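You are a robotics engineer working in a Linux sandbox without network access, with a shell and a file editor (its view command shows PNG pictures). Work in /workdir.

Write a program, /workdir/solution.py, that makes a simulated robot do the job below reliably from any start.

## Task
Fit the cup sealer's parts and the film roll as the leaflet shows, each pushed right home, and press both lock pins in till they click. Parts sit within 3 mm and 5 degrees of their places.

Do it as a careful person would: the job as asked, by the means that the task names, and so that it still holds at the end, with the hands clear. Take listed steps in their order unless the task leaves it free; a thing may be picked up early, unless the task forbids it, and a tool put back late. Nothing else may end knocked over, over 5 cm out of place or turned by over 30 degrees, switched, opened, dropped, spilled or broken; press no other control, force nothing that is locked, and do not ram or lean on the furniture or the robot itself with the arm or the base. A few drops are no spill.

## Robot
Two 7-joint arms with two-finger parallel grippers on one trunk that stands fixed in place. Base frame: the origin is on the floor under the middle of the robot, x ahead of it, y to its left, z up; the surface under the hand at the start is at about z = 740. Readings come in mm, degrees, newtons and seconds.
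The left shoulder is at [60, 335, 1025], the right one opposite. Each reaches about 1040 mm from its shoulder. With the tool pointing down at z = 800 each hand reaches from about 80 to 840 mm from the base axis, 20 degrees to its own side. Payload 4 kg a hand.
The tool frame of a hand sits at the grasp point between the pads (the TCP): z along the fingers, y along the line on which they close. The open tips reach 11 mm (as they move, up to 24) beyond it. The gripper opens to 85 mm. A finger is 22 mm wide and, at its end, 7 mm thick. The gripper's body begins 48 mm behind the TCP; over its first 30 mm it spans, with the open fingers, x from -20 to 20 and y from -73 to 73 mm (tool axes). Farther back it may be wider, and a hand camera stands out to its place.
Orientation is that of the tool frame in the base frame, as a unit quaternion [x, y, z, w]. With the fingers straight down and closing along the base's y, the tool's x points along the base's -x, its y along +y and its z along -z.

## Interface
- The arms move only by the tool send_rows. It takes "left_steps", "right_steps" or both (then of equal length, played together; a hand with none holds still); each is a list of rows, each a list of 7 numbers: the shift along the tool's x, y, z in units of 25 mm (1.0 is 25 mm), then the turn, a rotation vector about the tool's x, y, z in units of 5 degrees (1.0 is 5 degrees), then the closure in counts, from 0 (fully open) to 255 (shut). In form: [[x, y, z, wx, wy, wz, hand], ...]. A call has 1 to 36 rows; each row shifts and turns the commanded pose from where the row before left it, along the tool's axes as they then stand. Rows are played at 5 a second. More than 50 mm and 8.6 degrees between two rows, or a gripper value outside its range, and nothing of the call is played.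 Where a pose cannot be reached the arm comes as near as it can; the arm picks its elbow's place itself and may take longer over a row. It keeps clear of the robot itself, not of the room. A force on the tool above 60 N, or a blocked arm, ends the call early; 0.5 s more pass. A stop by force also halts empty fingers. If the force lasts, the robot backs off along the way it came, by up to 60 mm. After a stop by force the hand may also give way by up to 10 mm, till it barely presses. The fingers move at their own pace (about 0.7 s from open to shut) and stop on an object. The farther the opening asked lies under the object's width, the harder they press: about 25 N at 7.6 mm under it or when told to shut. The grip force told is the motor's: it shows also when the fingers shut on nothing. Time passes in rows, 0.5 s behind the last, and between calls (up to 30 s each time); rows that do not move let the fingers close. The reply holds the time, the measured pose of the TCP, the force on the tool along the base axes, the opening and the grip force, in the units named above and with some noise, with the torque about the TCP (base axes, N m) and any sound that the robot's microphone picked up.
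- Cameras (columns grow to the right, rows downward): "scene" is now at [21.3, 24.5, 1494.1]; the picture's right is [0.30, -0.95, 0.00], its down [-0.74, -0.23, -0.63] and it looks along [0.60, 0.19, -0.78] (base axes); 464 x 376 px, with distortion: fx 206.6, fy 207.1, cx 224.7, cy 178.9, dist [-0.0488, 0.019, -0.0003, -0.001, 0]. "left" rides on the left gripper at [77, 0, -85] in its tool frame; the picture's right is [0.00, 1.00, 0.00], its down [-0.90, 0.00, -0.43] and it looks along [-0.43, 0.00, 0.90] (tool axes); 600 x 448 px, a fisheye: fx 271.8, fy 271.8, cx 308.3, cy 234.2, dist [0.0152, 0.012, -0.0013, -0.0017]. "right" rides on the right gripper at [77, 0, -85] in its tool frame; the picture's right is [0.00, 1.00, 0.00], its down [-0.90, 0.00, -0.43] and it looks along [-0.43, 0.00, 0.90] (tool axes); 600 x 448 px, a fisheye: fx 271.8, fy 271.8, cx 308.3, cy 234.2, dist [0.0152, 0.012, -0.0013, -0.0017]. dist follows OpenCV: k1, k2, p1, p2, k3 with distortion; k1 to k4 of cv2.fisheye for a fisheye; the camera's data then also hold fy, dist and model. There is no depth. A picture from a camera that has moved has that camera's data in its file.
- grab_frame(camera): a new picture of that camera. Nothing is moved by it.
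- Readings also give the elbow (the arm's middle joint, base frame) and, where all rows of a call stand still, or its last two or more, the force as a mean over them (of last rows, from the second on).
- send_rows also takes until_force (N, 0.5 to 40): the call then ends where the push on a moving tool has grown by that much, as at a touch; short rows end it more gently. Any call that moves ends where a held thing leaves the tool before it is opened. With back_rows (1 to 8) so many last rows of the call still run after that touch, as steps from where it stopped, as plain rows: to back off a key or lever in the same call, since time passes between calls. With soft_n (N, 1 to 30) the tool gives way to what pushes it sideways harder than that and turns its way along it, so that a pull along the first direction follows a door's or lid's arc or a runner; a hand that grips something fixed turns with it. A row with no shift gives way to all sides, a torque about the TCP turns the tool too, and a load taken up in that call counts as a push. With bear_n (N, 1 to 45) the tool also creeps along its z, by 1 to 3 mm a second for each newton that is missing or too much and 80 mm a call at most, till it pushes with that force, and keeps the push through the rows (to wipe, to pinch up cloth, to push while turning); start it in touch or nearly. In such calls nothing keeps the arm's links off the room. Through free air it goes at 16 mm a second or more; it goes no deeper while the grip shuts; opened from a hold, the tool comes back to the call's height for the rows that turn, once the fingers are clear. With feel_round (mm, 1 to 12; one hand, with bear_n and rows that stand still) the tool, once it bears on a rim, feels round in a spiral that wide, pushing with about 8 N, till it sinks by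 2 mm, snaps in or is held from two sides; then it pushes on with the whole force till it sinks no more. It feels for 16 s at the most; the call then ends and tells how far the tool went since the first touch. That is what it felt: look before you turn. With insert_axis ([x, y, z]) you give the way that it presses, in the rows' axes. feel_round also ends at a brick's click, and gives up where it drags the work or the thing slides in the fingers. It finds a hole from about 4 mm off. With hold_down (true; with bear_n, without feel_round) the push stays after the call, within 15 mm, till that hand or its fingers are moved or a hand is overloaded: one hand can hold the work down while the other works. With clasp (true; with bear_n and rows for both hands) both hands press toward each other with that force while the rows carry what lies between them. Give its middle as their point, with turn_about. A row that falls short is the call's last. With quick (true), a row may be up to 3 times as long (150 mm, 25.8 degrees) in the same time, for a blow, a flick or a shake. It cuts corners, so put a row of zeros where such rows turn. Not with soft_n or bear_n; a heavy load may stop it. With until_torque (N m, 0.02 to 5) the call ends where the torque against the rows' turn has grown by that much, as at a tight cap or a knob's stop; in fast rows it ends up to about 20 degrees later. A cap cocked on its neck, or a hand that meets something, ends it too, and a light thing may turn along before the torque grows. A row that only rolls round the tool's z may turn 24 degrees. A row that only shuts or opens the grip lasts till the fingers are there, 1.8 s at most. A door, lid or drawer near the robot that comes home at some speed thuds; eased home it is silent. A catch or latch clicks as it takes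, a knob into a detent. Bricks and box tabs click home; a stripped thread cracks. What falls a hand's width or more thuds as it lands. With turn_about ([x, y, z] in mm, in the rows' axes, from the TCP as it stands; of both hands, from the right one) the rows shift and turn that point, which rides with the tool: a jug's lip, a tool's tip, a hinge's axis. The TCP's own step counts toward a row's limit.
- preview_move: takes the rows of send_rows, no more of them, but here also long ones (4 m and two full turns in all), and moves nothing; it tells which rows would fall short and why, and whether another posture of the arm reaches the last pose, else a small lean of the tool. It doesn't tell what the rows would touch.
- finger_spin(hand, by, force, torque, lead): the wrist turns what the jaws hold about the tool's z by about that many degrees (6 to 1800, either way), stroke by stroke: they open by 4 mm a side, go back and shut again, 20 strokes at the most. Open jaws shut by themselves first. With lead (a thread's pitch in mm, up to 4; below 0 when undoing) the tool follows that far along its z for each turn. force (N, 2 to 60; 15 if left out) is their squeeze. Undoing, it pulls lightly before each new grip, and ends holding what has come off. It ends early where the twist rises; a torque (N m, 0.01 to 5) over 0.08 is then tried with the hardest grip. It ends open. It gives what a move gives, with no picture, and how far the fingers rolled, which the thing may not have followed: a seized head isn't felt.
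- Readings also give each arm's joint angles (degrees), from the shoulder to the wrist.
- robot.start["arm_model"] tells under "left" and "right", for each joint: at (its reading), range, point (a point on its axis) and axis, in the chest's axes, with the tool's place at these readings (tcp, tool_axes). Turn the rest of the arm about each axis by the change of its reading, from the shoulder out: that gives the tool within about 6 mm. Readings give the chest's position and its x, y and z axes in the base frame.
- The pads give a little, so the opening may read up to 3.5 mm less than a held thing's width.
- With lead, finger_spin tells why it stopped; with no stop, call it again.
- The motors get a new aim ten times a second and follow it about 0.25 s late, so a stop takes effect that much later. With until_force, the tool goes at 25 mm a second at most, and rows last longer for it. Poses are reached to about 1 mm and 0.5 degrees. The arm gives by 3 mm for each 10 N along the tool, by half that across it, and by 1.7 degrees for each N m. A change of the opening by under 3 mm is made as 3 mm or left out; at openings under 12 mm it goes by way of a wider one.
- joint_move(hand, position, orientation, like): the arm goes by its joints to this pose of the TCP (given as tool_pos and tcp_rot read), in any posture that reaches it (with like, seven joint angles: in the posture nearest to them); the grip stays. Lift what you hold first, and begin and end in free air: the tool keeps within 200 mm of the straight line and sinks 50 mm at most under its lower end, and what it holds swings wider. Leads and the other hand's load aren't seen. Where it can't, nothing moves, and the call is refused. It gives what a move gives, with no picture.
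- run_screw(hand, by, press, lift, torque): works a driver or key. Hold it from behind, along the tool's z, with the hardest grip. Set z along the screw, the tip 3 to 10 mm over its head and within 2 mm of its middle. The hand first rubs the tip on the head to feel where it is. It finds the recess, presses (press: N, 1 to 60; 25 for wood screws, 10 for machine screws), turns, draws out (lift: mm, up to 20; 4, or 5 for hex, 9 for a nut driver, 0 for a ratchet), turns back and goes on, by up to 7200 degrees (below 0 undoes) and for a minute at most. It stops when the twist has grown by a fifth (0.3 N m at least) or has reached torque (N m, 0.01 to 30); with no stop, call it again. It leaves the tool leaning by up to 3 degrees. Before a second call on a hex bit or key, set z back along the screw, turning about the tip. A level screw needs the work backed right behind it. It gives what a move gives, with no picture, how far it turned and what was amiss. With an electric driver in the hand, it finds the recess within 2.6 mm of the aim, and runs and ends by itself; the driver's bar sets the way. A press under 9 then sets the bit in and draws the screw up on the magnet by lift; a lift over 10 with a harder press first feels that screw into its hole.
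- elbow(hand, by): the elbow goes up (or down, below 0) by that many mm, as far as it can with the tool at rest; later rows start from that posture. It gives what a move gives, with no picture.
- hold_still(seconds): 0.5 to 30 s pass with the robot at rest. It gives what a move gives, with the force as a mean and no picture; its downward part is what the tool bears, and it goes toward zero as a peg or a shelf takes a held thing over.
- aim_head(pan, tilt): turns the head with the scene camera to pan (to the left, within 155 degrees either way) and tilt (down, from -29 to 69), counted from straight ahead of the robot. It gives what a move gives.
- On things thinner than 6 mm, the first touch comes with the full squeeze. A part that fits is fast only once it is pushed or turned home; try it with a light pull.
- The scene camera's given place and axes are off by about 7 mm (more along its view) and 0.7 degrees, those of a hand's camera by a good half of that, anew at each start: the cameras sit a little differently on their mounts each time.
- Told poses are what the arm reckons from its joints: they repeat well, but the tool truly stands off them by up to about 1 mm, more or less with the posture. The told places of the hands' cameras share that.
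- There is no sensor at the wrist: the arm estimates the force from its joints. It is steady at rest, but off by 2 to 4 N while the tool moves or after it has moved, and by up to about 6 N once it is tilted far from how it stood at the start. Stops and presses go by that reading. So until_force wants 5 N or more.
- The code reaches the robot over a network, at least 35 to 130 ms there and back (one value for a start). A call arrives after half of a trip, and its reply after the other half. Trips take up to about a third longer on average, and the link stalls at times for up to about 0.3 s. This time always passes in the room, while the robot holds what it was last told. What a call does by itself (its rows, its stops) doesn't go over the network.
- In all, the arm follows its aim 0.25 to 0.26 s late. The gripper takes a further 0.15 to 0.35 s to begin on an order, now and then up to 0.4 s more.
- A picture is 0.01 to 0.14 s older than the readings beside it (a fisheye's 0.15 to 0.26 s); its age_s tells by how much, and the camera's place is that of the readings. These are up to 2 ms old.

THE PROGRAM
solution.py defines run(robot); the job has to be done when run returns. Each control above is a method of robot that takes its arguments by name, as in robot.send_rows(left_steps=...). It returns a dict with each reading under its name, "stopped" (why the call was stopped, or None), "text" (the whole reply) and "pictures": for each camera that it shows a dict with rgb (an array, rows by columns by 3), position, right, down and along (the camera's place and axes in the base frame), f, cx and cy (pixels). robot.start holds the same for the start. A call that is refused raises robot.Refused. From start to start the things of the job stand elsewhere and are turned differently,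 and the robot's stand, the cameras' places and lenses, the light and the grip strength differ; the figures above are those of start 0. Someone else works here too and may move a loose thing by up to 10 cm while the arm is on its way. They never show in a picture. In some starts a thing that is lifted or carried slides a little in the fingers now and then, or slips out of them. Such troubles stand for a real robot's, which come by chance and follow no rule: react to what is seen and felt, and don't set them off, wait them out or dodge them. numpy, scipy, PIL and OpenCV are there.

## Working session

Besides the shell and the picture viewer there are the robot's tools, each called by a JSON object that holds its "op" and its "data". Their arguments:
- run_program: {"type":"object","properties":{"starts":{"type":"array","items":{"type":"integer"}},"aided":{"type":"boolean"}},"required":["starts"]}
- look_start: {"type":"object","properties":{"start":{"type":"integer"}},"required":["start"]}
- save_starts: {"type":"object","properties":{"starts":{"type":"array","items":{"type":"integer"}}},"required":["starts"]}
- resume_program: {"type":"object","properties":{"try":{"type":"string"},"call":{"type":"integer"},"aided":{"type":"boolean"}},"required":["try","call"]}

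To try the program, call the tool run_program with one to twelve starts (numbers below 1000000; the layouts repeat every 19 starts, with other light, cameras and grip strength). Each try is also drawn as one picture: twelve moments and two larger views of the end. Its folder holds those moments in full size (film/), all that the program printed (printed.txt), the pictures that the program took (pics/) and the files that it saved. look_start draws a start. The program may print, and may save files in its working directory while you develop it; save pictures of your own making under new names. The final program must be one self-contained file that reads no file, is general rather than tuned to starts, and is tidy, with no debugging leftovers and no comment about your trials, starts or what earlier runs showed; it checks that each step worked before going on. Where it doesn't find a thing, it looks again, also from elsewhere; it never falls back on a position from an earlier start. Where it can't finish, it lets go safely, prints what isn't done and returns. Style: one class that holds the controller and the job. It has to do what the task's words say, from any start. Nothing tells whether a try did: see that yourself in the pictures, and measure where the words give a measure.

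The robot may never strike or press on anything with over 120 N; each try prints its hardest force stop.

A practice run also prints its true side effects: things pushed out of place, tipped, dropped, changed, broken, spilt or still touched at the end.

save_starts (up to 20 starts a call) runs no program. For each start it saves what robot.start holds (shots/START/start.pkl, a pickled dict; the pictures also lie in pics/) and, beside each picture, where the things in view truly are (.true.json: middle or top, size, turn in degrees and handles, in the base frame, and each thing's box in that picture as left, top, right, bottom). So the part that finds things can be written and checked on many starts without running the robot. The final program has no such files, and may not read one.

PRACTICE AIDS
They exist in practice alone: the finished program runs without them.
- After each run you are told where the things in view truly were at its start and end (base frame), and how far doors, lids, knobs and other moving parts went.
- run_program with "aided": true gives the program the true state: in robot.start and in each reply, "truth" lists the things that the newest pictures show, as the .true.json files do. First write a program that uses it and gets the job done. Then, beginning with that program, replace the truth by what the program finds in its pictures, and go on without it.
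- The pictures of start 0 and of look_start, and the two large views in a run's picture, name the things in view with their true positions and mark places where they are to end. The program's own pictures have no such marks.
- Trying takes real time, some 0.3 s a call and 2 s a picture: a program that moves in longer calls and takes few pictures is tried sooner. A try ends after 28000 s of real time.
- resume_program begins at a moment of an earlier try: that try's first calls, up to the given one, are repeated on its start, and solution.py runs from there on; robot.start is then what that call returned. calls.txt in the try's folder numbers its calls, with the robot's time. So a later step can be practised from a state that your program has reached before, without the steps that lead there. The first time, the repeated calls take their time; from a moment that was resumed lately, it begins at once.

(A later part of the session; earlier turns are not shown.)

```bash
cd /workdir/dev; cat p1_geom.py p2_vis.py p3_models.py
```

```text
"""Assembles the cup sealer as its leaflet shows: pan, ring, rollers, reel, spool and lock pins."""
from collections import namedtuple
from types import SimpleNamespace

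import cv2
import numpy as np
from scipy import ndimage
from scipy.spatial.transform import Rotation

X, Y, Z = np.eye(3)
HANDS = ("left", "right")
TABLE_Z = 740.0
TRAY_FLOOR, PEG, SOCKET = 6.0, 30.0, 20.0  # heights: a tray's floor, a roller's peg on it, a pin's socket


# ---------------------------------------------------------------- poses (4 x 4, mm and degrees)

def unit(v):
    v = np.asarray(v, float)
    return v / np.maximum(np.sqrt((v * v).sum(-1, keepdims=True)), 1e-12)


def cross(a, b):
    """As numpy's, but quicker for few vectors."""
    a, b = np.asarray(a), np.asarray(b)
    return a.take((1, 2, 0), -1) * b.take((2, 0, 1), -1) - a.take((2, 0, 1), -1) * b.take((1, 2, 0), -1)


def pose(at=(0, 0, 0), axes=None):
    T = np.eye(4)
    T[:3, 3] = at
    if axes is not None:
        T[:3, :3] = axes
    return T


def shift(x=0.0, y=0.0, z=0.0):
    return pose((x, y, z))


def turn(axis, degrees):
    return pose(axes=Rotation.from_rotvec(np.radians(degrees) * np.asarray(axis, float)).as_matrix())


def aimed(at, z, x):
    """The pose at a point with its z along z and its x as near to x as can be."""
    z = unit(z)
    x = unit(x - z * np.dot(x, z))
    return pose(at, np.column_stack([x, cross(z, x), z]))


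def twist(v):
    """The pose of a shift v[:3] and a rotation vector v[3:]."""
    return pose(v[:3], Rotation.from_rotvec(v[3:6], degrees=True).as_matrix())


def untwist(T):
    return np.r_[T[:3, 3], Rotation.from_matrix(T[:3, :3]).as_rotvec(degrees=True)]


def inverse(T):
    return pose(-T[:3, 3] @ T[:3, :3], T[:3, :3].T)


def carry(T, points):
    return np.asarray(points, float) @ T[:3, :3].T + T[:3, 3]


def angle(a, b):
    return np.degrees(np.arccos(np.clip(np.dot(unit(a), unit(b)), -1, 1)))


def heading(degrees, rise=0.0):
    a, e = np.radians([degrees, rise])
    return np.array([np.cos(a) * np.cos(e), np.sin(a) * np.cos(e), np.sin(e)])


def line(A, B, step, turn_step=8.0):
    """Evenly spaced poses from A (left out) to B."""
    v = untwist(inverse(A) @ B)
    n = int(np.ceil(max(np.linalg.norm(v[:3]) / step, np.linalg.norm(v[3:]) / turn_step, 1)))
    return [A @ twist(v * i / n) for i in range(1, n + 1)]


# ---------------------------------------------------------------- solids

# A box (axis None) or a tube along an axis. Its tint is the mix of colours by which its outline is sought,
# blunt the radius of a box's edges, and creases tells whether the rims of a tube's ends show against itself.
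Solid = namedtuple("Solid", "middle half axis bore tint blunt creases")
RED, BLUE, YELLOW, ORANGE = (1, -0.5, -0.5), (-0.8, -0.2, 1), (0.5, 0.5, -1), (1, 0, -1)
DARK, PALE, ANY = (-0.33, -0.33, -0.33), (-0.6, 0.6, 0.6), (0, 0, 0)


def box(x, y, z, tint=None, blunt=0.0):
    ends = np.array([x, y, z], float)
    return Solid(ends.mean(1), np.abs(ends[:, 1] - ends[:, 0]) / 2, None, 0.0, tint, blunt, False)


def tube(radius, span, bore=0.0, tint=None, axis=2, at=(0, 0, 0), creases=False):
    middle, half = np.array(at, float), np.full(3, float(radius))
    middle[axis], half[axis] = np.mean(span), abs(span[1] - span[0]) / 2
    return Solid(middle, half, axis, bore, tint, 0.0, creases)


def depth_outside(solid, points):
    """Signed distance of points from a solid."""
    d = np.abs(points - solid.middle)
    if solid.axis is None:
        d = d - solid.half
    else:
        a, b, c = solid.axis, (solid.axis + 1) % 3, (solid.axis + 2) % 3
        r = np.hypot(d[:, b], d[:, c])
        across = np.maximum(r - solid.half[b], solid.bore - r) if solid.bore else r - solid.half[b]
        d = np.column_stack([across, d[:, a] - solid.half[a]])
    return np.linalg.norm(np.maximum(d, 0), axis=1) + np.minimum(d.max(1), 0)


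def clearance(balls, bodies, cap=40.0):
    """For sets of balls (n, m, 4), each set's least distance from the bodies [(solids, pose)], up to cap."""
    flat = balls.reshape(-1, 4)
    gap = np.full(len(flat), cap)
    reach = flat[:, 3:] + cap
    for solids, T in bodies:
        local = (flat[:, :3] - T[:3, 3]) @ T[:3, :3]
        low = np.min([s.middle - s.half for s in solids], 0)
        high = np.max([s.middle + s.half for s in solids], 0)
        near = np.flatnonzero((np.abs(local - (low + high) / 2) < (high - low) / 2 + reach).all(1))
        local, radius, least = local[near], flat[near, 3], gap[near]
        for solid in solids if len(near) else ():
            least = np.minimum(least, depth_outside(solid, local) - radius)
        gap[near] = least
    return gap.reshape(balls.shape[:2]).min(1)


def chain(a, b, radius, spacing=None):
    """A row of balls from a to b."""
    a, b = np.asarray(a, float), np.asarray(b, float)
    n = int(np.ceil(np.linalg.norm(b - a) / (spacing or 1.2 * radius))) + 1
    return np.column_stack([np.linspace(a, b, n), np.full(n, radius)])


def balls_of(solids):
    """Balls that stand for the outlines of solids."""
    out = []
    for s in solids:
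        if s.axis is None:
            for a in range(3):
                for i, j in ((1, 1), (1, -1), (-1, 1), (-1, -1)):
                    corner = np.roll([1, i, j], a) * s.half
                    out.append(chain(s.middle + corner, s.middle + corner * np.roll([-1, 1, 1], a), 0.5, 20))
        elif s.half[:2].min() < 25 and s.half[2] > s.half[0]:
            end = Z * (s.half[2] - s.half[0] * 0.7)
            out.append(chain(s.middle - end, s.middle + end, s.half[0]))
        else:
            around = np.linspace(0, 360, int(s.half[0] / 3) + 6, endpoint=False)
            for spoke in (heading(a) * s.half[0] for a in around):
                out.append(chain(s.middle + spoke - Z * s.half[2], s.middle + spoke + Z * s.half[2], 0.5, 25))
    return np.vstack(out)


def carry_balls(T, balls):
    """Balls (m, 4) at each of the poses T (n, 4, 4)."""
    at = balls[:, :3] @ T[:, :3, :3].transpose(0, 2, 1) + T[:, None, :3, 3]
    return np.concatenate([at, np.broadcast_to(balls[:, 3:], at.shape[:2] + (1,))], 2)


# ---------------------------------------------------------------- the hand

CAMERA_MOUNT = aimed((77, 0, -85), (-0.4305, 0, 0.9026), Y)


def finger_tip(opening):
    """How far the tips reach beyond the TCP."""
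    return np.sqrt(57.5 ** 2 - (opening / 2 - 5.7) ** 2) - 33.0


def finger_balls(opening):
    """Both fingers with their links, in the tool frame."""
    w, tip = opening / 2, finger_tip(opening)
    swing = 0.8 * (1 - opening / 85.4)
    knuckle = (30.6 + 32.1 * np.cos(swing - 0.19), -83.5 + 32.1 * np.sin(swing - 0.19))
    half = [chain((x, w + 3.3, tip - 3.3), (x, w + 3.3, tip - 36), 3.4, 7) for x in (-7.8, 0, 7.8)]
    for side in (-1, 1):
        half += [chain((side * 4, w + 9, tip - 12), (side * 4, w + 9, tip - 38), 4.6, 9),
                 chain((side * 7, w + 9, tip - 44), (side * 7, w + 17, tip - 47), 6.5, 9),
                 chain((side * 12.5, w + 4, tip - 47), (side * 12.5, 13.2, -77.5), 7, 12),
                 chain((side * 10, w + 25.5, tip - 52), (side * 10, *knuckle), 7.5, 12)]
    half = np.vstack(half + [chain((0, *knuckle), (0, 36, -85), 10, 14)])
    return np.vstack([half, half * (1, -1, 1, 1)])


PALM_BALLS = np.vstack([chain((0, -12, -66), (0, 12, -66), 17, 12), chain((0, -20, -85), (0, 20, -85), 22, 20)])
WRIST_BALLS = np.vstack([chain((0, 0, -122), (0, 0, -160), 41, 20), chain((45, 0, -118), (82, 0, -99), 19),
                         chain((58, -32, -156), (58, 32, -156), 20)]
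                        + [chain((-41, y, -93), (-41, y, -110), 14) for y in (-10, 10)])
BODY_BALLS = np.vstack([PALM_BALLS, WRIST_BALLS])


def hand_balls(opening):
    return np.vstack([finger_balls(opening), BODY_BALLS])


# ---------------------------------------------------------------- the arms

Arm = namedtuple("Arm", "points axes tool limits")  # joints' points and axes and the tool, all at zero readings


def joint_frames(arm, q):
    """For postures q (n, 7): the joints' points and axes (n, 7, 3) and the tool's poses."""
    q = np.radians(np.atleast_2d(q))
    R, t = np.broadcast_to(np.eye(3), (len(q), 3, 3)), np.zeros((len(q), 3))
    points, axes = [], []
    for i, (point, axis) in enumerate(zip(arm.points, arm.axes)):
        points.append(R @ point + t)
        axes.append(R @ axis)
        K = cross(np.eye(3), axis)
        R = R @ (np.eye(3) + np.sin(q[:, i, None, None]) * K + (1 - np.cos(q[:, i, None, None])) * (K @ K))
        t = points[-1] - R @ point
    T = np.zeros((len(q), 4, 4))
    T[:, :3, :3], T[:, :3, 3], T[:, 3, 3] = R, t, 1
    return np.stack(points, 1), np.stack(axes, 1), T @ arm.tool


def arm_from(model, chest):
    read = Arm(carry(chest, model["point"]), unit(model["axis"]) @ chest[:3, :3].T,
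               chest @ pose(model["tcp"], Rotation.from_matrix(np.transpose(model["tool_axes"])).as_matrix()),
               np.array(model["range"], float))
    points, axes, tool = joint_frames(read, -np.array(model["at"]))
    return Arm(points[0], axes[0], tool[0], read.limits)


def follow(arm, q, goals, rounds=2):
    """Brings postures to poses by the least joint motion, as the robot does; also gives what is left over."""
    for i in range(rounds + 1):
        points, axes, T = joint_frames(arm, q)
        swing = cross(T[:, :3, :3].swapaxes(-1, -2), goals[..., :3, :3].swapaxes(-1, -2)).sum(-2) / 2
        miss = np.concatenate([goals[..., :3, 3] - T[:, :3, 3], 300 * swing], 1)
        if i == rounds:
            return q, np.linalg.norm(miss, axis=1)
        J = np.concatenate([cross(axes, T[:, None, :3, 3] - points), 300 * axes], 2)
        step = J @ np.linalg.solve(J.transpose(0, 2, 1) @ J + 40 * np.eye(6), miss[..., None])
        q = q + np.degrees(step[..., 0])


def postures(arm, goals, swivels=np.arange(-100, 101, 20)):
    """Many postures for each of the poses: the index of each one's pose, and its joint angles."""
    def about(axis, t):
        return Rotation.from_rotvec(t[:, None] * axis).as_matrix()

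    upper, fore = (np.linalg.norm(arm.points[i + 2] - arm.points[i]) for i in (1, 3))
    index = np.repeat(np.arange(len(goals)), len(swivels))
    G, swivel = np.asarray(goals)[index], np.radians(np.tile(swivels, len(goals)))[:, None]
    wrist = G[:, :3, 3] - G[:, :3, 2] * np.linalg.norm(arm.tool[:3, 3] - arm.points[5]) - arm.points[1]
    span = np.clip(np.linalg.norm(wrist, axis=1, keepdims=True), upper - fore + 1, upper + fore - 1)
    n = unit(wrist)
    up = unit(Z - n * n[:, 2:])
    along = (span ** 2 + upper ** 2 - fore ** 2) / (2 * span)
    elbow = n * along + np.sqrt(upper ** 2 - along ** 2) * (np.cos(swivel) * up + np.sin(swivel) * cross(n, up))
    t = [np.arctan2(elbow[:, 1], elbow[:, 0]), np.arccos(elbow[:, 2] / upper)]
    R = about(Z, t[0]) @ about(Y, t[1])
    f = np.einsum("nij,ni->nj", R, unit(n * span - elbow))
    t += [np.arctan2(f[:, 1], f[:, 0]), np.arccos(np.clip(f[:, 2], -1, 1))]
    M = (R @ about(Z, t[2]) @ about(Y, t[3])).transpose(0, 2, 1) @ G[:, :3, :3] @ arm.tool[:3, :3].T
    t += [np.arctan2(M[:, 1, 2], M[:, 0, 2]), np.arccos(np.clip(M[:, 2, 2], -1, 1)),
          np.arctan2(M[:, 2, 1], -M[:, 2, 0])]
    q = np.degrees(np.column_stack(t)) * np.sign(arm.axes @ (Y + Z))
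    for first in (0, 4):
        twin = q.copy()
        twin[:, first:first + 3] = q[:, first:first + 3] * (1, -1, 1) + (180, 0, 180)
        q, index = np.vstack([q, twin]), np.r_[index, index]
    q = (q + 180) % 360 - 180
    keep = (slack(arm, q) > -5) & (np.abs(q[:, 0]) < 125)
    q, left_over = follow(arm, q[keep], np.asarray(goals)[index[keep]], 4)
    good = (left_over < 1) & (slack(arm, q) > 0)
    return index[keep][good], q[good]


JOINT_RESERVE = np.array([25, 15, 25, 4, 25, 6, 25])


def slack(arm, q):
    """Degrees that postures have left before a joint comes too near its limit."""
    return (np.minimum(q - arm.limits[:, 0], arm.limits[:, 1] - q) - JOINT_RESERVE).min(-1)


def link_balls(points):
    """The upper arm, forearm and wrist of postures, from their joints' points."""
    out = []
    for a, b, shares, radius in ((1, 3, np.linspace(0.3, 1, 8), 54), (3, 5, np.linspace(0.14, 1, 8), 49),
                                 (5, 6, np.linspace(0.25, 0.9, 4), 45)):
        at = points[:, a, None] + shares[:, None] * (points[:, b] - points[:, a])[:, None]
        out.append(np.concatenate([at, np.full(at.shape[:2] + (1,), radius)], 2))
    return np.concatenate(out, 1)


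# ---------------------------------------------------------------- cameras and outline fitting

# A picture with the camera's told pose and its lens; balls stand for the parts of the robot that may block it.
View = namedtuple("View", "camera rgb pose focal middle dist fisheye balls")


def view_of(camera, picture, balls, tcp=None):
    """A hand's camera is placed from that hand's TCP, so that both share the arm's errors."""
    axes = Rotation.from_matrix(np.column_stack([picture[k] for k in ("right", "down", "along")])).as_matrix()
    at = picture["position"] if tcp is None else tcp - axes @ inverse(CAMERA_MOUNT)[:3, 3]
    rgb = np.asarray(picture["rgb"], np.float32)
    grey = rgb.mean(2)
    neutral = rgb[(grey > np.percentile(grey, 40)) & (np.ptp(rgb, axis=2) < 0.35 * grey + 1)]
    cast = np.median(neutral / (neutral.mean(1, keepdims=True) + 1e-3), 0) if len(neutral) > 100 else 1
    return View(camera, (rgb / cast).astype(np.float32), pose(at, axes),
                np.array([picture["f"], picture.get("fy", picture["f"])]), np.array([picture["cx"], picture["cy"]]),
                np.array(picture["dist"], float), picture["model"] == "fisheye", balls)


def bend(view, t):
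    """The lens's radial stretch at an angle (fisheye) or a tangent t from its axis."""
    k = view.dist if view.fisheye else (view.dist[0], view.dist[1], view.dist[4], 0)
    t = t * t
    return 1 + t * (k[0] + t * (k[1] + t * (k[2] + t * k[3])))


def project(view, points):
    """Pixels of points in the camera's frame."""
    r = np.hypot(points[..., 0], points[..., 1]) + 1e-9
    t = np.minimum(np.arctan2(r, points[..., 2]), 1.4)
    t = t if view.fisheye else np.tan(t)
    return points[..., :2] * (t * bend(view, t) / r)[..., None] * view.focal + view.middle


def in_picture(view, pixels, border=4):
    size = np.array(view.rgb.shape[1::-1])
    inside = ((pixels > border) & (pixels < size - 1 - border)).all(-1)
    if view.fisheye:
        inside &= np.linalg.norm((pixels - view.middle) / view.focal, axis=-1) < 1.08 - border / view.focal[0]
    return inside


def sample(image, pixels):
    flat = np.resize(pixels.astype(np.float32), (pixels.size // 2000 + 1, 1000, 2))
    got = cv2.remap(image, flat, None, cv2.INTER_LINEAR, borderMode=cv2.BORDER_REPLICATE)
    return got.reshape((-1,) + image.shape[2:])[:pixels.size // 2].reshape(pixels.shape[:-1] + image.shape[2:])


def blocked(solids, eye, points):
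    """Which points the solids hide from the eye."""
    way = points - eye
< truncated lines 347-636 >
...ad.others, 3.0)
    moved = [project(view, carry(inverse(eye) @ slid(load, x).pose, points)) - pixels for x in np.eye(4)[1:3]]
    weight = (np.array(moved) * normal).sum(2) ** 2
    return points, pixels, normal, tint, (weight / (weight.sum(1, keepdims=True) + 1)).mean(0)


def load_agreement(views, load):
    """The weighted share of a load's outline that lies on edges."""
    total = 0
    for view, eye in zip(views, load.eyes):
        _, pixels, normal, tint, weight = telling_outline(view, eye, load)
        offset, clear = edge_offsets(view, pixels, normal, tint, 2)
        total += weight @ (clear * np.exp(-(offset / 1.2) ** 4))
    return total / len(views)


def oddness(x):
    """How unlikely slides are: parts sink and swing, but hardly go sideways or up."""
    sideways, down, swing = np.abs(x[..., 0]), x[..., 1], np.abs(x[..., 2])
    return 0.04 * np.maximum(sideways - 0.25 * down, 0) + np.maximum(0.004 * down, -0.06 * down) + 0.003 * swing


def slide_guesses(views, load):
    """The slides that best lay a load's outline on the pictures' edges."""
    fields = [{tint: edge_field(view, tint, 1.5) for tint in {s.tint for s in load.solids if s.tint} | {ANY}}
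              for view in views]
    slides = np.array([(side, 0, down) for down in range(-2, 19) for side in range(-7, 8)], float)
    found = []
    for middle in range(-27, 28, 9):
        outlines = [telling_outline(view, eye, slid(load, (0, 0, middle, 0))) for view, eye in zip(views, load.eyes)]
        for swing in middle + np.arange(-4, 4.5, 0.75):
            x = np.column_stack([slides[:, ::2], np.full(len(slides), swing), np.zeros((len(slides), 4))])
            total = -oddness(x)
            for view, eye, field, (points, _, normal, tints, weight) in zip(views, load.eyes, fields, outlines):
                if weight.sum() > 0.5:
                    few = np.searchsorted(np.cumsum(weight) / weight.sum(), (np.arange(40) + 0.5) / 40)
                    swung = carry(slid(load, x[0] * np.eye(7)[2]).pose, points[few])
                    spots = swung + (slides @ load.hold[:3, :3].T)[:, None]
                    pixels = project(view, carry(inverse(eye), spots))
                    for tint, image in field.items():
                        own = (tints[few] == tint).all(1)
                        total += along_field(image, tint, pixels[:, own], normal[few][own]).sum(1) / 40
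            found += [(total[i], x[i]) for i in np.argsort(-total)[:2]]
    kept = []
    for _, x in sorted(found, key=lambda entry: -entry[0]):
        if len(kept) < 4 and all(np.abs(x - other).max() > 2 for other in kept):
            kept.append(x)
    return kept


def seek_slide(views, load, least):
    """The slide that the pictures show, zeros if it moves no point by least, and how well the outline agrees."""
    best = np.zeros(7)
    clear = score = load_agreement(views, slid(load, fit_load(views, load, (0.15, 0.15, 0.1, 0.05), (2,))))
    for x in slide_guesses(views, load) if clear < 0.85 else ():
        x = x + fit_load(views, slid(load, x), (0.7, 1, 0.7, 0.01 + 0.03 * abs(load.pose[1, 3])), (3, 2))
        share = load_agreement(views, slid(load, x))
        if share - (0.1 + oddness(x)) / len(views) > score:
            best, clear, score = x, share, share - (0.1 + oddness(x)) / len(views)
    moved = balls_of(load.solids)[:, :3]
    moved = carry(slid(load, best).pose, moved) - carry(load.pose, moved)
    return best * (np.linalg.norm(moved, axis=1).max() > least), clear


# ---------------------------------------------------------------- the sealer and its parts

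# The sealer's frame: on the table under its middle, x to the right as seen from its front, y to its back.
SPINDLE_X, SPINDLE_Z, SPINDLE_TIP, COLLAR_Y, PIN_Y = 118.0, 240.0, -58.0, 120.0, -40.0
AXLE_X, AXLE_Z, AXLE_TIP, PLATE_Y = 82.0, 156.0, -20.0, 126.0
HOLDER_Y, HOLDER_Z, BASE_Z, RAIL_Z, STOP_Y = -72.0, 138.0, 16.0, 24.0, -14.0
SEALER = [
    box((-110, 110), (-140, 140), (4.7, BASE_Z), RED, 2), box((-110, 110), (-140, 140), (0, 4)),
    box((-150, 150), (PLATE_Y, 140), (141, 280), RED, 2), box((-100.5, 100.5), (PLATE_Y, 140), (BASE_Z, 141), RED, 2),
    box((-51.8, 51.8), (5.7, 124.5), (185.8, 300), RED, 3), box((-43.3, 43.3), (5.3, 5.5), (194.7, 290.7), PALE),
    tube(65.9, (128, HOLDER_Z), 50, PALE, at=(0, HOLDER_Y, 0)), box((-66, 66), (-21, PLATE_Y), (128, HOLDER_Z)),
    box((-65, 65), (-2, PLATE_Y), (BASE_Z, 128)), tube(46, (174, 186), at=(0, 64, 0)),
    tube(13, (-8, 5), axis=1, at=(-10, 0, 240)), box((-14, 14), (65, 108), (300, 315)),
    box((-7, 7), (35, 75), (315, 355)), box((-13, 13), (-8, 48), (335, 398)),
    box((-57, 57), (STOP_Y, -10), (RAIL_Z - 1, RAIL_Z), PALE),
] + [solid for side in (-1, 1) for solid in (
    tube(7.9, (SPINDLE_TIP + 3, COLLAR_Y), 0, ANY, 1, (side * SPINDLE_X, 0, SPINDLE_Z)),
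    tube(18, (COLLAR_Y, PLATE_Y), 0, (-1, 0.5, 0.2), 1, (side * SPINDLE_X, 0, SPINDLE_Z)),
    tube(3.9, (AXLE_TIP + 2.5, PLATE_Y), 0, ANY, 1, (side * AXLE_X, 0, AXLE_Z)),
    box((side * 57.5, side * 61.5), (-132, -2), (RAIL_Z - 1, RAIL_Z), PALE),
    box((side * 50, side * 66), (-58, -21), (128, HOLDER_Z)))]

# A part's frame: under its middle as it stands upright; the pan's handle is at -y, the inner disc has ribs along x.
PARTS = {
    "pan": [box((-56, 56), (-38, 74), (0, 18), DARK, 1.2), box((-19.9, 19.9), (-74, -38), (4, 17), DARK, 1)],
    "ring": [tube(48.5, (0, 10), 45), tube(58, (10, 14), 46, ANY, creases=True),
             tube(50, (14, 22), 45, ANY, creases=True)],
    "roller": [tube(8.9, (0, 135), 5, ANY, creases=True)],
    "inner disc": [tube(57.8, (0, 5), 8.5, DARK), tube(14, (74.8, 75), 8.5, ANY, creases=True), tube(14, (5, 75), 8.5),
                   tube(36.5, (5, 63), 14), tube(29, (63, 74), 14)],
    "roll": [tube(47.8, (0, 130), 41, ANY), tube(40.8, (129.8, 130.1), 37.8, ANY, creases=True),
             tube(41, (0, 129.8), 37.8, ANY, creases=True)],
    "outer disc": [tube(36.5, (0, 26), 8.5), tube(58, (26, 31), 8.5, BLUE),
                   tube(13, (31, 43), 8.5, BLUE, creases=True)],
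    "spool": [tube(40, (0, 4.8), 8.5, YELLOW), tube(22, (4.8, 137), 8.5, YELLOW),
              tube(13, (137, 153), 8.5, YELLOW, creases=True)],
    "pin": [tube(2.4, (0, 19), 0, ANY), tube(4.2, (19, 30), 0, ANY), tube(8.05, (30, 43.6), 0, ORANGE),
            tube(6.4, (43.6, 45))],
}

# The leaflet's frame: the middle of its foot, y along the foot, z up along its face.
LEAFLET = [box((0, 2), (-210, 210), (0, 297), ANY), box((2, 25), (-210, 210), (0, 297))]
SHAPES = {**PARTS, "sealer": SEALER, "leaflet": LEAFLET}

KNOB = (0, 0, 37.5)  # the middle of a pin's knob

# A point of each coloured thing that shows its tint; the roll's is the brown inside of its core.
BADGES = {"sealer": (RED, (0, 64, 300)), "pan": (DARK, (0, 18, 10)), "inner disc": (DARK, (0, 0, 40)),
          "roll": (ORANGE, (0, 0, 125)), "outer disc": (BLUE, (35, 0, 31)), "spool": (YELLOW, (0, 0, 90)),
          "pin": (ORANGE, KNOB)}


def lying(height, slope=0.0, headings=range(0, 360, 15)):
    """A round part on its side, its foot's middle at that height and its top sloping down."""
    return [turn(Z, a) @ shift(z=height) @ turn(Y, 90 + slope) for a in headings]


# How things stand as a rule, and how they may lie when they have fallen over.
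STANDING = {**{kind: [pose()] for kind in PARTS}, "pan": [turn(Z, a) for a in range(0, 360, 8)],
            "sealer": [turn(Z, a) for a in range(0, 360, 10)],
            "leaflet": [turn(Z, a) @ turn(Y, 27) for a in range(-30, 31, 5)]}
FALLEN = {"pan": [], "ring": [], "outer disc": [], "inner disc": lying(54.7, 19),
          "pin": lying(8, 0, range(0, 360, 10)) + [shift(z=45) @ turn(X, 180)],
          "roller": lying(8.9, 0, range(0, 180, 5)), "roll": lying(47.8), "spool": lying(39.6, 7.7)}

# The leaflet's steps: the part, its place in the sealer's frame, the way out of there, how far it slides on
# what takes it, the ways in by which it may come (offsets from its place, the last straight before it), and
# how far short of its place it may be let go, to be pushed from there.
Step = namedtuple("Step", "name kind home out travel ways shorts")


def on_shaft(name, kind, x, y, z, tip, shorts=(0,)):
    return Step(name, kind, shift(x, y, z) @ turn(X, 90), -Y, y - tip, [[(0, tip - y - 35, 0), (0, tip - y - 7, 0)]],
                shorts)


STEPS = [
    Step("drip pan", "pan", shift(0, STOP_Y - 74, BASE_Z), -Y, 25,
         [[start, (0, y, 16), (0, y, 1)] for y in (-25, -9) for start in ((0, -140, 35), (-135, y, 35), (135, y, 35))],
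         (0, 25, 50)),
    Step("cup ring", "ring", shift(0, HOLDER_Y, HOLDER_Z - 10), Z, 10, [[(0, -35, 45), (0, 0, 35), (0, 0, 17)]], (0,)),
    on_shaft("left guide roller", "roller", -AXLE_X, PLATE_Y, AXLE_Z, AXLE_TIP, (0, 40)),
    on_shaft("right guide roller", "roller", AXLE_X, PLATE_Y, AXLE_Z, AXLE_TIP, (0, 40)),
    on_shaft("inner reel disc", "inner disc", -SPINDLE_X, COLLAR_Y, SPINDLE_Z, SPINDLE_TIP, (0, 45, 90)),
    on_shaft("film roll", "roll", -SPINDLE_X, COLLAR_Y - 5, SPINDLE_Z, SPINDLE_TIP, (0, 12, 25)),
    on_shaft("outer reel disc", "outer disc", -SPINDLE_X, COLLAR_Y - 109, SPINDLE_Z, SPINDLE_TIP, (0, 20)),
    on_shaft("take-up spool", "spool", SPINDLE_X, COLLAR_Y, SPINDLE_Z, SPINDLE_TIP, (0, 40)),
] + [Step(name, "pin", shift(x, PIN_Y, SPINDLE_Z - 13.5), Z, 21.5, [[(0, -25, 62), (0, 0, 44), (0, 0, 30)]], (0, 5))
     for name, x in (("left lock pin", -SPINDLE_X), ("right lock pin", SPINDLE_X))]


# Between these distances from its place a part is safely on, and may be let go; on a shaft that is once it is well on.
SAFELY_ON = {"pan": (-8, 70), "ring": (-8, 2), "roll": (-np.inf, 45), "pin": (-np.inf, 10)}


def approaches(step):
    """A step's ways in, each with how far short the part is let go and how little that is liked."""
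    for short in step.shorts:
        for way in np.array(step.ways, float):
            yield way + step.out * max(short - step.out @ way[-1], 0), short, 20 * (short > 0) + short / 5


# The tool's pose in a part's frame, the part's width there, the opening to come with, how little it is liked,
# and its hold (see Load).
Grasp = namedtuple("Grasp", "pose width opening cost hold")


def slack_grip(grasp):
    """The opening with which the fingers let go."""
    return (grasp.width + grasp.opening) / 2


def grasps_at(place, span, width, margin, tilts, deep=24):
    """Grasps along the y of a place, the pads' tips covering a span of its z; tilts maps leans to their costs."""
    pad = np.array([(x, 0, finger_tip(width) - d) for x in np.linspace(-11, 11, 12) for d in np.linspace(0, deep, 13)])
    found = []
    for tilt, cost in tilts.items():
        for flip in (0, 180):
            lean = turn(Y, tilt) @ turn(X, 180) @ turn(Z, flip)
            x, _, z = carry(lean, pad).T
            lift = span[0] - z.min()
            touch, down = z + lift <= span[1], -lean[2, :3]
            found.append(Grasp(place @ shift(-x[touch].mean(), 0, lift) @ lean, width, width + margin, cost,
                               aimed(pad[touch].mean(0), down, cross(Y, down))))
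    return found


def rib_pinch(tilts):
    """Grasps on the inner disc's rib, the pads clear of its hub."""
    found = grasps_at(pose(), (46, 70), 4, 16, tilts)
    corners = np.array([(x, 0, finger_tip(4)) for x in (-11, 11)])
    return [g._replace(pose=shift(16.5 - carry(g.pose, corners)[:, 0].min()) @ g.pose) for g in found]


def sidelong(grasps, wanted):
    """Dislikes the grasps in which the hand's camera looks more nearly along the part than wanted."""
    slants = [angle(carry(grasp.pose, CAMERA_MOUNT[:3, 3]) - grasp.pose[:3, 3], Z) for grasp in grasps]
    return [grasp._replace(cost=grasp.cost + 2 * max(wanted - slant, 0))
            for grasp, slant in zip(grasps, slants) if slant > 18]


GRASPS = {
    "pan": grasps_at(shift(y=-58) @ turn(Z, -90), (2.5, 17), 40, 20,
                     {-10: 15, 0: 10, 12: 5, 18: 0, 25: 0, 35: 0, 45: 10})
    + [grasp for side in (-1, 1)
       for grasp in grasps_at(shift(side * 36, -36.5), (5, 18), 3, 14, {side * 35: 40, side * 50: 45})],
    "ring": grasps_at(shift(y=46.8), (15, 22), 6.4, 17, {0: 0, 12: 10, -12: 10}),
    "roller": sidelong(grasps_at(pose(), (113, 135), 17.7, 18, {10: 5, 20: 0, 30: 0, 40: 0, 65: 10}, 20), 40)
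    + grasps_at(pose(), (105, 135), 17.7, 14, {90: 80}, 14),
    "inner disc": rib_pinch({15: 5, 30: 0, 45: 0, 60: 10}),
    "roll": grasps_at(shift(y=41.2), (100, 130), 13.2, 28, {t: abs(t) / 3 for t in (-35, -25, -15, 15, 25, 35)}, 37),
    "outer disc": grasps_at(pose(), (32, 43), 26, 20, {0: 0, 15: 3, 30: 10, 45: 25}),
    "spool": grasps_at(pose(), (100, 135), 44, 22, {30: 10, 45: 0, 60: 0, 75: 10, 90: 40}, 30),
    "pin": sidelong(grasps_at(pose(), (30, 45), 16, 20, {0: 0, 15: 0, 30: 5, 45: 15}), 55)
    + grasps_at(pose(), (21, 45), 16, 8, {60: 80, 75: 55, 90: 30, 105: 35}, 10),
}
SPINS = {kind: range(0, 360, {"pan": 360, "inner disc": 60}.get(kind, 20)) for kind in PARTS}
FIT_SPINS = {kind: range(0, 360, {"pan": 360, "roller": 10}.get(kind, 15)) for kind in PARTS}


def pushes_at(place, top, opening, tilts):
    """Like grasps, but with the tips, which stay at that opening, set on the face at the top of a place's z."""
    return grasps_at(place, (top, top + 1), opening, 0, {tilt: abs(tilt) / 3 for tilt in tilts})


PUSHES = {
    "pan": pushes_at(shift(z=13) @ turn(Z, 90) @ turn(Y, -90), 74, 0, (50, 60, 70)),
    "ring": pushes_at(pose(), 22, 85, (0, 15)),
    "roller": pushes_at(pose(), 135, 12.6, (15, 25, 35, 45)),
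    "inner disc": pushes_at(pose(), 75, 21, (20, 35, 50, 65)),
    "roll": pushes_at(pose(), 130, 78, (0, 20, 35, 50, 65)),
    "outer disc": pushes_at(pose(), 31, 50, (0, 15, 30, 45)),
    "spool": pushes_at(pose(), 137, 31, (0, 15, 30, 45)),
    "pin": pushes_at(pose(), 45, 0, (0, 12, 25)),
}
HOOKS = pushes_at(pose(), 0, 0, (0, 12))

# The wide open fingers in the tool's frame: their pads show how a hand's camera sits.
OPEN_FINGERS = [solid for side in (-1, 1) for solid in (
    box((-9.15, 10.1), (side * 41.9, side * 50.15), (-28, 8.95), DARK), box((-8, 8), (side * 49, side * 56), (-30, 2)),
    box((-19, 19), (side * 35, side * 75), (-60, -30)))]


def spins_of(kind, T):
    """The turns about a part's axis at which it may be taken; one that lies leaves few, so they are tried finely."""
    return SPINS[kind] if T[2, 2] > 0.9 else range(0, 360, 60 if kind == "inner disc" else 6)


def turned_round(kind, T):
    """A part's pose after half a turn on the spot."""
    spots = carry(T, balls_of(PARTS[kind])[:, :3])
    middle = pose((spots.min(0) + spots.max(0)) / 2)
    return middle @ turn(Z, 180) @ inverse(middle) @ T


def lowest(kind, T):
    """The height of a part's lowest point."""
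    balls = balls_of(PARTS[kind])
    flat = abs(T[2, 2]) > 0.9
    return min(carry(T, [s.middle + side * s.half[2] * Z for s in PARTS[kind] for side in (-1, 1)])[:, 2]) if flat \
        else min(carry(T, balls[:, :3])[:, 2] - balls[:, 3])
```

```bash
cd /workdir/dev; sed -n 50,345p p2_vis.py
```

```text
def blocked(solids, eye, points):
    """Which points the solids hide from the eye."""
    way = points - eye
    way = np.where(np.abs(way) < 1e-9, 1e-9, way)
    hit = np.zeros(len(points), bool)
    for s in solids:
        start, half = eye - s.middle, s.half - 0.3 * s.blunt
        t0, t1 = (-half - start) / way, (half - start) / way
        enter, leave = np.maximum(np.minimum(t0, t1).max(1), 0), np.minimum(np.maximum(t0, t1).min(1), 1)
        i = np.flatnonzero(enter < leave)
        if s.axis is None or not len(i):
            hit[i] = True
            continue
        flat = [(s.axis + 1) % 3, (s.axis + 2) % 3]
        o, d = start[flat], way[i][:, flat]
        dd = (d * d).sum(1)
        nearest = -(d @ o) / dd
        off = o @ o - nearest ** 2 * dd
        outer, inner = (np.sqrt(np.maximum(r * r - off, 0) / dd) for r in (s.half[flat[0]], s.bore))
        enter, leave = np.maximum(enter[i], nearest - outer), np.minimum(leave[i], nearest + outer)
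        hit[i] |= (enter < leave) & ((enter < nearest - inner) | (leave > nearest + inner))
    return hit


def behind_balls(balls, eye, points):
    way = points - eye
    length = np.linalg.norm(way, axis=1, keepdims=True)
    to = balls[:, :3] - eye
    along = np.clip(way / length @ to.T, 0, length)
    return ((to * to).sum(1) - 2 * along * (way / length @ to.T) + along ** 2 < balls[:, 3] ** 2).any(1)


def solid_outline(s, eye, spacing):
    """Stretches of a solid's outline as the eye sees it: points, tangents, outward ways, and if it is a crease."""
    def spread(half):
        n = int(2 * half / spacing)
        return ((np.arange(n) + 0.5) / max(n, 1) * 2 - 1)[:, None] * half

    axes, to_eye = np.eye(3), eye - s.middle
    if s.axis is None:
        facing = np.sign(to_eye) * (np.abs(to_eye) > s.half - s.blunt)
        for a, i, j in ((a, i, j) for a in range(3) for i in (-1, 1) for j in (-1, 1)):
            b, c = (a + 1) % 3, (a + 2) % 3
            if (facing[b] == i) != (facing[c] == j):
                corner = (axes[b] * i + axes[c] * j) * (s.half - s.blunt)
                out = unit(cross(axes[a], to_eye - corner))
                out = out * np.sign(out @ (axes[b] * i + axes[c] * j))
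                yield corner + out * s.blunt + spread(s.half[a] - s.blunt - 1) * axes[a], axes[a], out, False
        return
    axis, radius = axes[s.axis], s.half[(s.axis + 1) % 3]
    across = to_eye - axis * to_eye[s.axis] + 1e-6 * axes[(s.axis + 1) % 3]
    u, v = unit(across), cross(axis, unit(across))
    for r, side in ((radius, 1), (s.bore, -1))[:1 + (s.bore > 0)]:
        around = spread(np.pi * r) / r
        spoke = np.cos(around) * u + np.sin(around) * v
        for end in (-1, 1):
            at = spoke * r + axis * end * s.half[s.axis]
            wall, cap = side * ((to_eye - at) * spoke).sum(1) > 0, end * to_eye[s.axis] > s.half[s.axis]
            out = unit(cross(cross(axis, spoke), to_eye - at))
            out = out * np.sign((out * (side * spoke + end * axis)).sum(1, keepdims=True))
            for keep, crease in ((wall != cap, side < 0), (wall & cap & s.creases, True)):
                if s.creases or not crease or s.tint == PALE:
                    yield at[keep], cross(axis, spoke[keep]), out[keep], crease and s.tint != PALE
    share = radius / np.linalg.norm(across)
    for side in (-1, 1) if share < 1 else ():
        out = share * u + side * np.sqrt(1 - share ** 2) * v
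        yield out * radius + spread(s.half[s.axis]) * axis, axis, out, False


def outline(view, eye_pose, solids, T, others=(), spacing=5.0):
    """The visible outline of a body at the pose T, about every so many pixels.

    Gives the points in the body's frame, their pixels, their outward ways in the picture, tints and solids."""
    into_eye = inverse(eye_pose) @ T
    eye = inverse(into_eye)[:3, 3]
    parts = []
    for i, s in enumerate(solids):
        step = max(spacing * np.linalg.norm(eye - s.middle) / view.focal[0], 1.0)
        for at, tangent, out, crease in solid_outline(s, eye, step) if s.tint else ():
            parts.append(np.hstack([np.broadcast_to(c, (len(at), np.shape(c)[-1]))
                                    for c in (at + s.middle, tangent, out, ANY if crease else s.tint, [i])]))
    rows = np.vstack(parts + [np.zeros((0, 13))])
    rows = rows[in_picture(view, project(view, carry(into_eye, rows[:, :3])))]
    rows = rows[~blocked(solids, eye, rows[:, :3] + 0.6 * rows[:, 6:9] + 0.6 * unit(eye - rows[:, :3]))]
    for other, place in others:
        local = inverse(place) @ T
        near = rows[:, :3] + 4 * unit(eye - rows[:, :3])
        rows = rows[~blocked(other, carry(local, eye), carry(local, near))]
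    rows = rows[~behind_balls(view.balls, view.pose[:3, 3], carry(view.pose @ into_eye, rows[:, :3]))]
    pixels, along, out = (project(view, carry(into_eye, rows[:, :3] + 0.2 * d))
                          for d in (0, rows[:, 3:6], rows[:, 6:9]))
    normal = unit((along - pixels)[:, ::-1] * (1, -1))
    normal *= np.sign((normal * (out - pixels)).sum(1, keepdims=True))
    return rows[:, :3], pixels, normal, rows[:, 9:12], rows[:, 12].astype(int)


def edge_offsets(view, pixels, normal, tint, reach):
    """How far along its normal the edge of each outline point lies in the picture, and how clear it is."""
    if not len(pixels):
        return np.zeros(0), np.zeros(0)
    steps = np.arange(-np.ceil(reach) - 2, np.ceil(reach) + 2.1, 0.5)
    spots = pixels[:, None] + steps[:, None] * normal[:, None]
    profile = np.mean([sample(view.rgb, spots + side * normal[:, None, ::-1] * (1, -1)) for side in (-1.5, 0, 1.5)], 0)
    profile = (profile / 255) ** 1.8  # lenses blur the light itself, so edges are placed in linear light
    slope = -2 * ndimage.gaussian_filter1d(profile, 1.6, axis=1, order=1, mode="nearest")
    score = np.where(tint.any(1)[:, None], (slope * tint[:, None]).sum(2), np.linalg.norm(slope, axis=2) * 0.6)
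    light = ndimage.uniform_filter1d(profile.mean(2), 9, axis=1, mode="nearest") + 0.03
    before, at, after = score[:, :-2], score[:, 1:-1], score[:, 2:]
    clear = at / light[:, 1:-1]
    peaks = (at >= before) & (at > after) & (np.abs(steps[1:-1]) <= reach)
    worth = np.where(peaks, np.sqrt(np.maximum(clear, 0)) * np.exp(-0.7 * (steps[1:-1] / reach) ** 2), 0)
    row, best = np.arange(len(pixels)), worth.argmax(1)
    before, at, after = before[row, best], at[row, best], after[row, best]
    offset = steps[1:-1][best] + 0.25 * (before - after) / np.minimum(before - 2 * at + after, -1e-9)
    return offset, np.where(worth[row, best] > 0, np.clip((clear[row, best] - 0.022) / 0.045, 0, 1), 0)


# One body in one picture: place(x) gives the poses of the camera and of the body for the unknowns x.
Sight = namedtuple("Sight", "view solids place others")
Fit = namedtuple("Fit", "x hits points")


def fit_outlines(sights, sigma, reaches=(10, 6, 3, 2), start=None):
    """Finds the unknowns, expected within sigma of zero, that lay the outlines on the pictures' edges.

    Also tells for each sight how many outline points then lie on edges, and how many there are."""
    sigma = np.asarray(sigma, float)
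    x = np.zeros(len(sigma)) if start is None else np.array(start, float)
    for reach in reaches:
        found = []
        for s in sights:
            points, pixels, normal, tint, _ = outline(s.view, s.place(x)[0], s.solids, s.place(x)[1], s.others)
            offset, clear = edge_offsets(s.view, pixels, normal, tint, reach)
            found.append((points, pixels + offset[:, None] * normal, normal, clear))

        def misses(v):
            return np.concatenate([((project(s.view, carry(inverse(eye) @ T, points)) - goal) * normal).sum(1)
                                   for s, (points, goal, normal, _) in zip(sights, found) for eye, T in [s.place(v)]])

        miss, clear = misses(x), np.concatenate([f[3] for f in found])
        J = np.column_stack([(misses(x + d) - miss) / 0.01 for d in 0.01 * np.eye(len(x))])
        step = np.zeros(len(x))
        for scale in np.geomspace(reach / 2, max(reach / 8, 0.4), 8):
            weight = clear / (1 + ((miss + J @ step) / scale) ** 2) ** 2 / max(scale, 1.0) ** 2
            normal_matrix = J.T @ (J * weight[:, None]) + np.diag(sigma ** -2)
            step = -np.linalg.solve(normal_matrix, J.T @ (weight * miss) + x / sigma ** 2)
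        x = x + step
    good = np.split((np.abs(miss + J @ step) < 1.0) & (clear > 0.3), np.cumsum([len(f[0]) for f in found])[:-1])
    return Fit(x, np.array([g.sum() for g in good]), np.array([len(g) for g in good]))


def agreement(fit, sights=slice(None)):
    """The share of the outline that lies on edges; a short outline counts for less."""
    return fit.hits[sights].sum() / (fit.points[sights].sum() + 4)


# ---------------------------------------------------------------- searching the table

HUES = {RED: (0, 14), ORANGE: (22, 12), YELLOW: (48, 13), BLUE: (225, 25)}


def colour_mask(view, tint):
    """Where the picture shows a tint, or nearly."""
    hue, saturation, value = cv2.split(cv2.cvtColor(cv2.GaussianBlur(view.rgb, (0, 0), 0.7), cv2.COLOR_RGB2HSV))
    if tint == DARK:
        mask = value < 0.55 * np.percentile(value, 85)
    else:
        mask = (np.abs((hue - HUES[tint][0] + 180) % 360 - 180) < HUES[tint][1]) & (saturation > 0.3) & (value > 25)
    return cv2.dilate(mask.astype(np.float32), np.ones((5, 5)))


def edge_field(view, tint, blur):
    """The ways out of a tint across the picture's edges, as pairs of numbers; for ANY with their angles doubled."""
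    smooth = cv2.GaussianBlur(view.rgb, (0, 0), 0.8)
    down, right = np.gradient(smooth, axis=(0, 1))
    slope = (right + 1j * down) / (cv2.blur(smooth.mean(2), (7, 7)) + 25)[..., None]
    way = -slope @ np.array(tint) if any(tint) else (slope ** 2).mean(2)
    size = np.abs(way) if any(tint) else np.sqrt(np.abs(way))
    way = way / (np.abs(way) + 1e-12) * np.clip((size - 0.008) / 0.025, 0, 1)
    return cv2.GaussianBlur(np.dstack([way.real, way.imag]).astype(np.float32), (0, 0), blur)


def along_field(field, tint, pixels, normal):
    """How well the edges at pixels (n, m, 2) agree with the outward ways (m, 2) of an outline."""
    way = (normal @ (1, 1j)) ** (1 if any(tint) else 2)
    return (sample(field, pixels) * np.column_stack([way.real, way.imag])).sum(2)


def scan(views, eyes, solids, badge, attitudes, places, step):
    """Tries a body in each attitude at the places (n, 3), a grid of that step; gives its likely poses, best first.

    With a badge, a tint and a point of the body, only places are tried where that point shows the tint."""
    into_eyes, needed = [inverse(eye) for eye in eyes], min(2, len(views))
    if badge:
        tint, mark = badge
        attitudes = [pose(-carry(T, mark) * (1, 1, 0)) @ T for T in attitudes]
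        shown = np.zeros(len(places))
        for view, into_eye in zip(views, into_eyes):
            marks = places + carry(attitudes[0], mark)
            pixels = project(view, carry(into_eye, marks))
            i = np.flatnonzero((sample(colour_mask(view, tint), pixels) > 0.5) & in_picture(view, pixels))
            shown[i] += ~behind_balls(view.balls, view.pose[:3, 3], marks[i])
        places = places[shown >= (needed if tint == DARK else 1)]
    fields = [{tint: edge_field(view, tint, max(0.5 * step * view.focal[0] / (eye[2, 3] - TABLE_Z), 0.8))
               for tint in {s.tint for s in solids if s.tint} | {ANY}} for view, eye in zip(views, eyes)]
    cells, member = np.unique(np.round(places[:, :2] / (80 if len(attitudes) == 1 else 240)), axis=0,
                              return_inverse=True)
    found = []
    for near, attitude in ((places[member.ravel() == i], T) for i in range(len(cells)) for T in attitudes):
        total, seen = np.zeros(len(near)), 0
        for view, eye, into_eye, field in zip(views, eyes, into_eyes, fields):
            points, _, normal, tints, _ = outline(view._replace(balls=view.balls[:0]), eye, solids,
                                                  pose(near.mean(0)) @ attitude, (), 3.0)
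            if len(points) < 8:
                continue
            few, seen = np.linspace(0, len(points) - 1, min(len(points), 60)).astype(int), seen + 1
            pixels = project(view, carry(into_eye, near[:, None] + carry(attitude, points[few])))
            for tint, image in field.items():
                own = (tints[few] == tint).all(1)
                total += along_field(image, tint, pixels[:, own], normal[few][own]).sum(1) / len(few)
        found += [(total[i] / max(seen, needed), pose(near[i]) @ attitude) for i in np.argsort(-total)[:4]]
    return [T for _, T in sorted(found, key=lambda entry: -entry[0])]


def distinct(poses, count, distance, degrees):
    """The first poses that differ from those before them by a distance or a turn."""
    kept = []
    for T in poses:
        steps = [untwist(inverse(K) @ T) for K in kept]
        if all(np.linalg.norm(v[:3]) > distance or np.linalg.norm(v[3:]) > degrees for v in steps):
            kept.append(T)
        if len(kept) == count:
            break
    return kept


def grid(x, y, z, step):
    return np.array([(a, b, z) for a in np.arange(*x, step) for b in np.arange(*y, step)])


def greys(view, eye, spots):
    """How light a picture is at spots (n, m, 3), as logarithms, and which of them it shows."""
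    pixels = project(view, carry(inverse(eye), spots))
    hidden = behind_balls(view.balls, view.pose[:3, 3], spots.reshape(-1, 3)).reshape(len(spots), -1)
    return np.log(sample(view.rgb.max(2), pixels) + 8), in_picture(view, pixels) & ~hidden


def with_handle(views, eyes, T):
    """The pan's pose with its square body as at T and its handle on that side which is darkest in the pictures."""
    poses = [T @ shift(y=18) @ turn(Z, a) @ shift(y=-18) for a in range(0, 360, 90)]
    spots = np.array([carry(side, grid((-12, 13), (-68, -49), 17, 6)) for side in poses])
    looks = [grey.mean(1) for grey, seen in (greys(view, eye, spots) for view, eye in zip(views, eyes)) if seen.all()]
    return poses[np.mean(looks, 0).argmin()] if looks else T


def rib_turn(views, eyes, T):
    """By how many degrees the inner disc's ribs are turned from T; their tops are as grey as the top of its hub."""
    angles = np.arange(-30, 30)
    spots = np.array([[heading(a + rib) * r + 75 * Z for r in (11.3, 19, 22, 25, 28) for rib in range(0, 360, 60)]
                      for a in angles])
    spots, unlike = carry(T, spots), np.zeros(len(angles))
    for view, eye in zip(views, eyes):
        grey, seen = greys(view, eye, spots)
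        if seen[:, :6].any() and (eye[:3, 3] - T[:3, 3]) @ T[:3, 2] > 100:
            off = np.abs(grey[:, 6:] - np.median(grey[:, :6][seen[:, :6]]))
            unlike += np.minimum(off, 0.3)[:, seen[:, 6:].all(0)].sum(1) / np.linalg.norm(eye[:3, 3] - T[:3, 3])
    return angles[ndimage.gaussian_filter1d(unlike, 3, mode="wrap").argmin()] if unlike.any() else 0


# ---------------------------------------------------------------- a part between the fingers

# In the tool's frame: the cameras, the part's solids and pose, the hold, and the bodies that may hide the part.
# The first camera is the hand's own; a second one is the other hand's, whose place is less well known.
# The hold is a frame in the middle of the pads' touch, with its z down the part and its y from pad to pad.
Load = namedtuple("Load", "eyes solids pose hold others")


def slid(load, x):
    """The load after a slide along the hold's x and z and round its y and x; the rest of x shifts the second camera."""
    slide = shift(x[0], 0, x[1]) @ turn(Y, x[2]) @ turn(X, x[3])
    return load._replace(pose=load.hold @ slide @ inverse(load.hold) @ load.pose,
                         eyes=load.eyes[:1] + [shift(*x[4:]) @ eye for eye in load.eyes[1:]])


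def fit_load(views, load, sigma, reaches):
    sights = [Sight(view, load.solids, lambda x, i=i: (slid(load, x).eyes[i], slid(load, x).pose), load.others)
              for i, view in enumerate(views)]
    return fit_outlines(sights, (*sigma, 0.2, 0.2, 0.2), reaches).x


def telling_outline(view, eye, load):
    """A load's outline, with the weight that each point has in telling whether it has sunk or swung."""
    points, pixels, normal, tint, _ = outline(view, eye, load.solids, load.pose, load.others, 3.0)
    moved = [project(view, carry(inverse(eye) @ slid(load, x).pose, points)) - pixels for x in np.eye(4)[1:3]]
    weight = (np.array(moved) * normal).sum(2) ** 2
```

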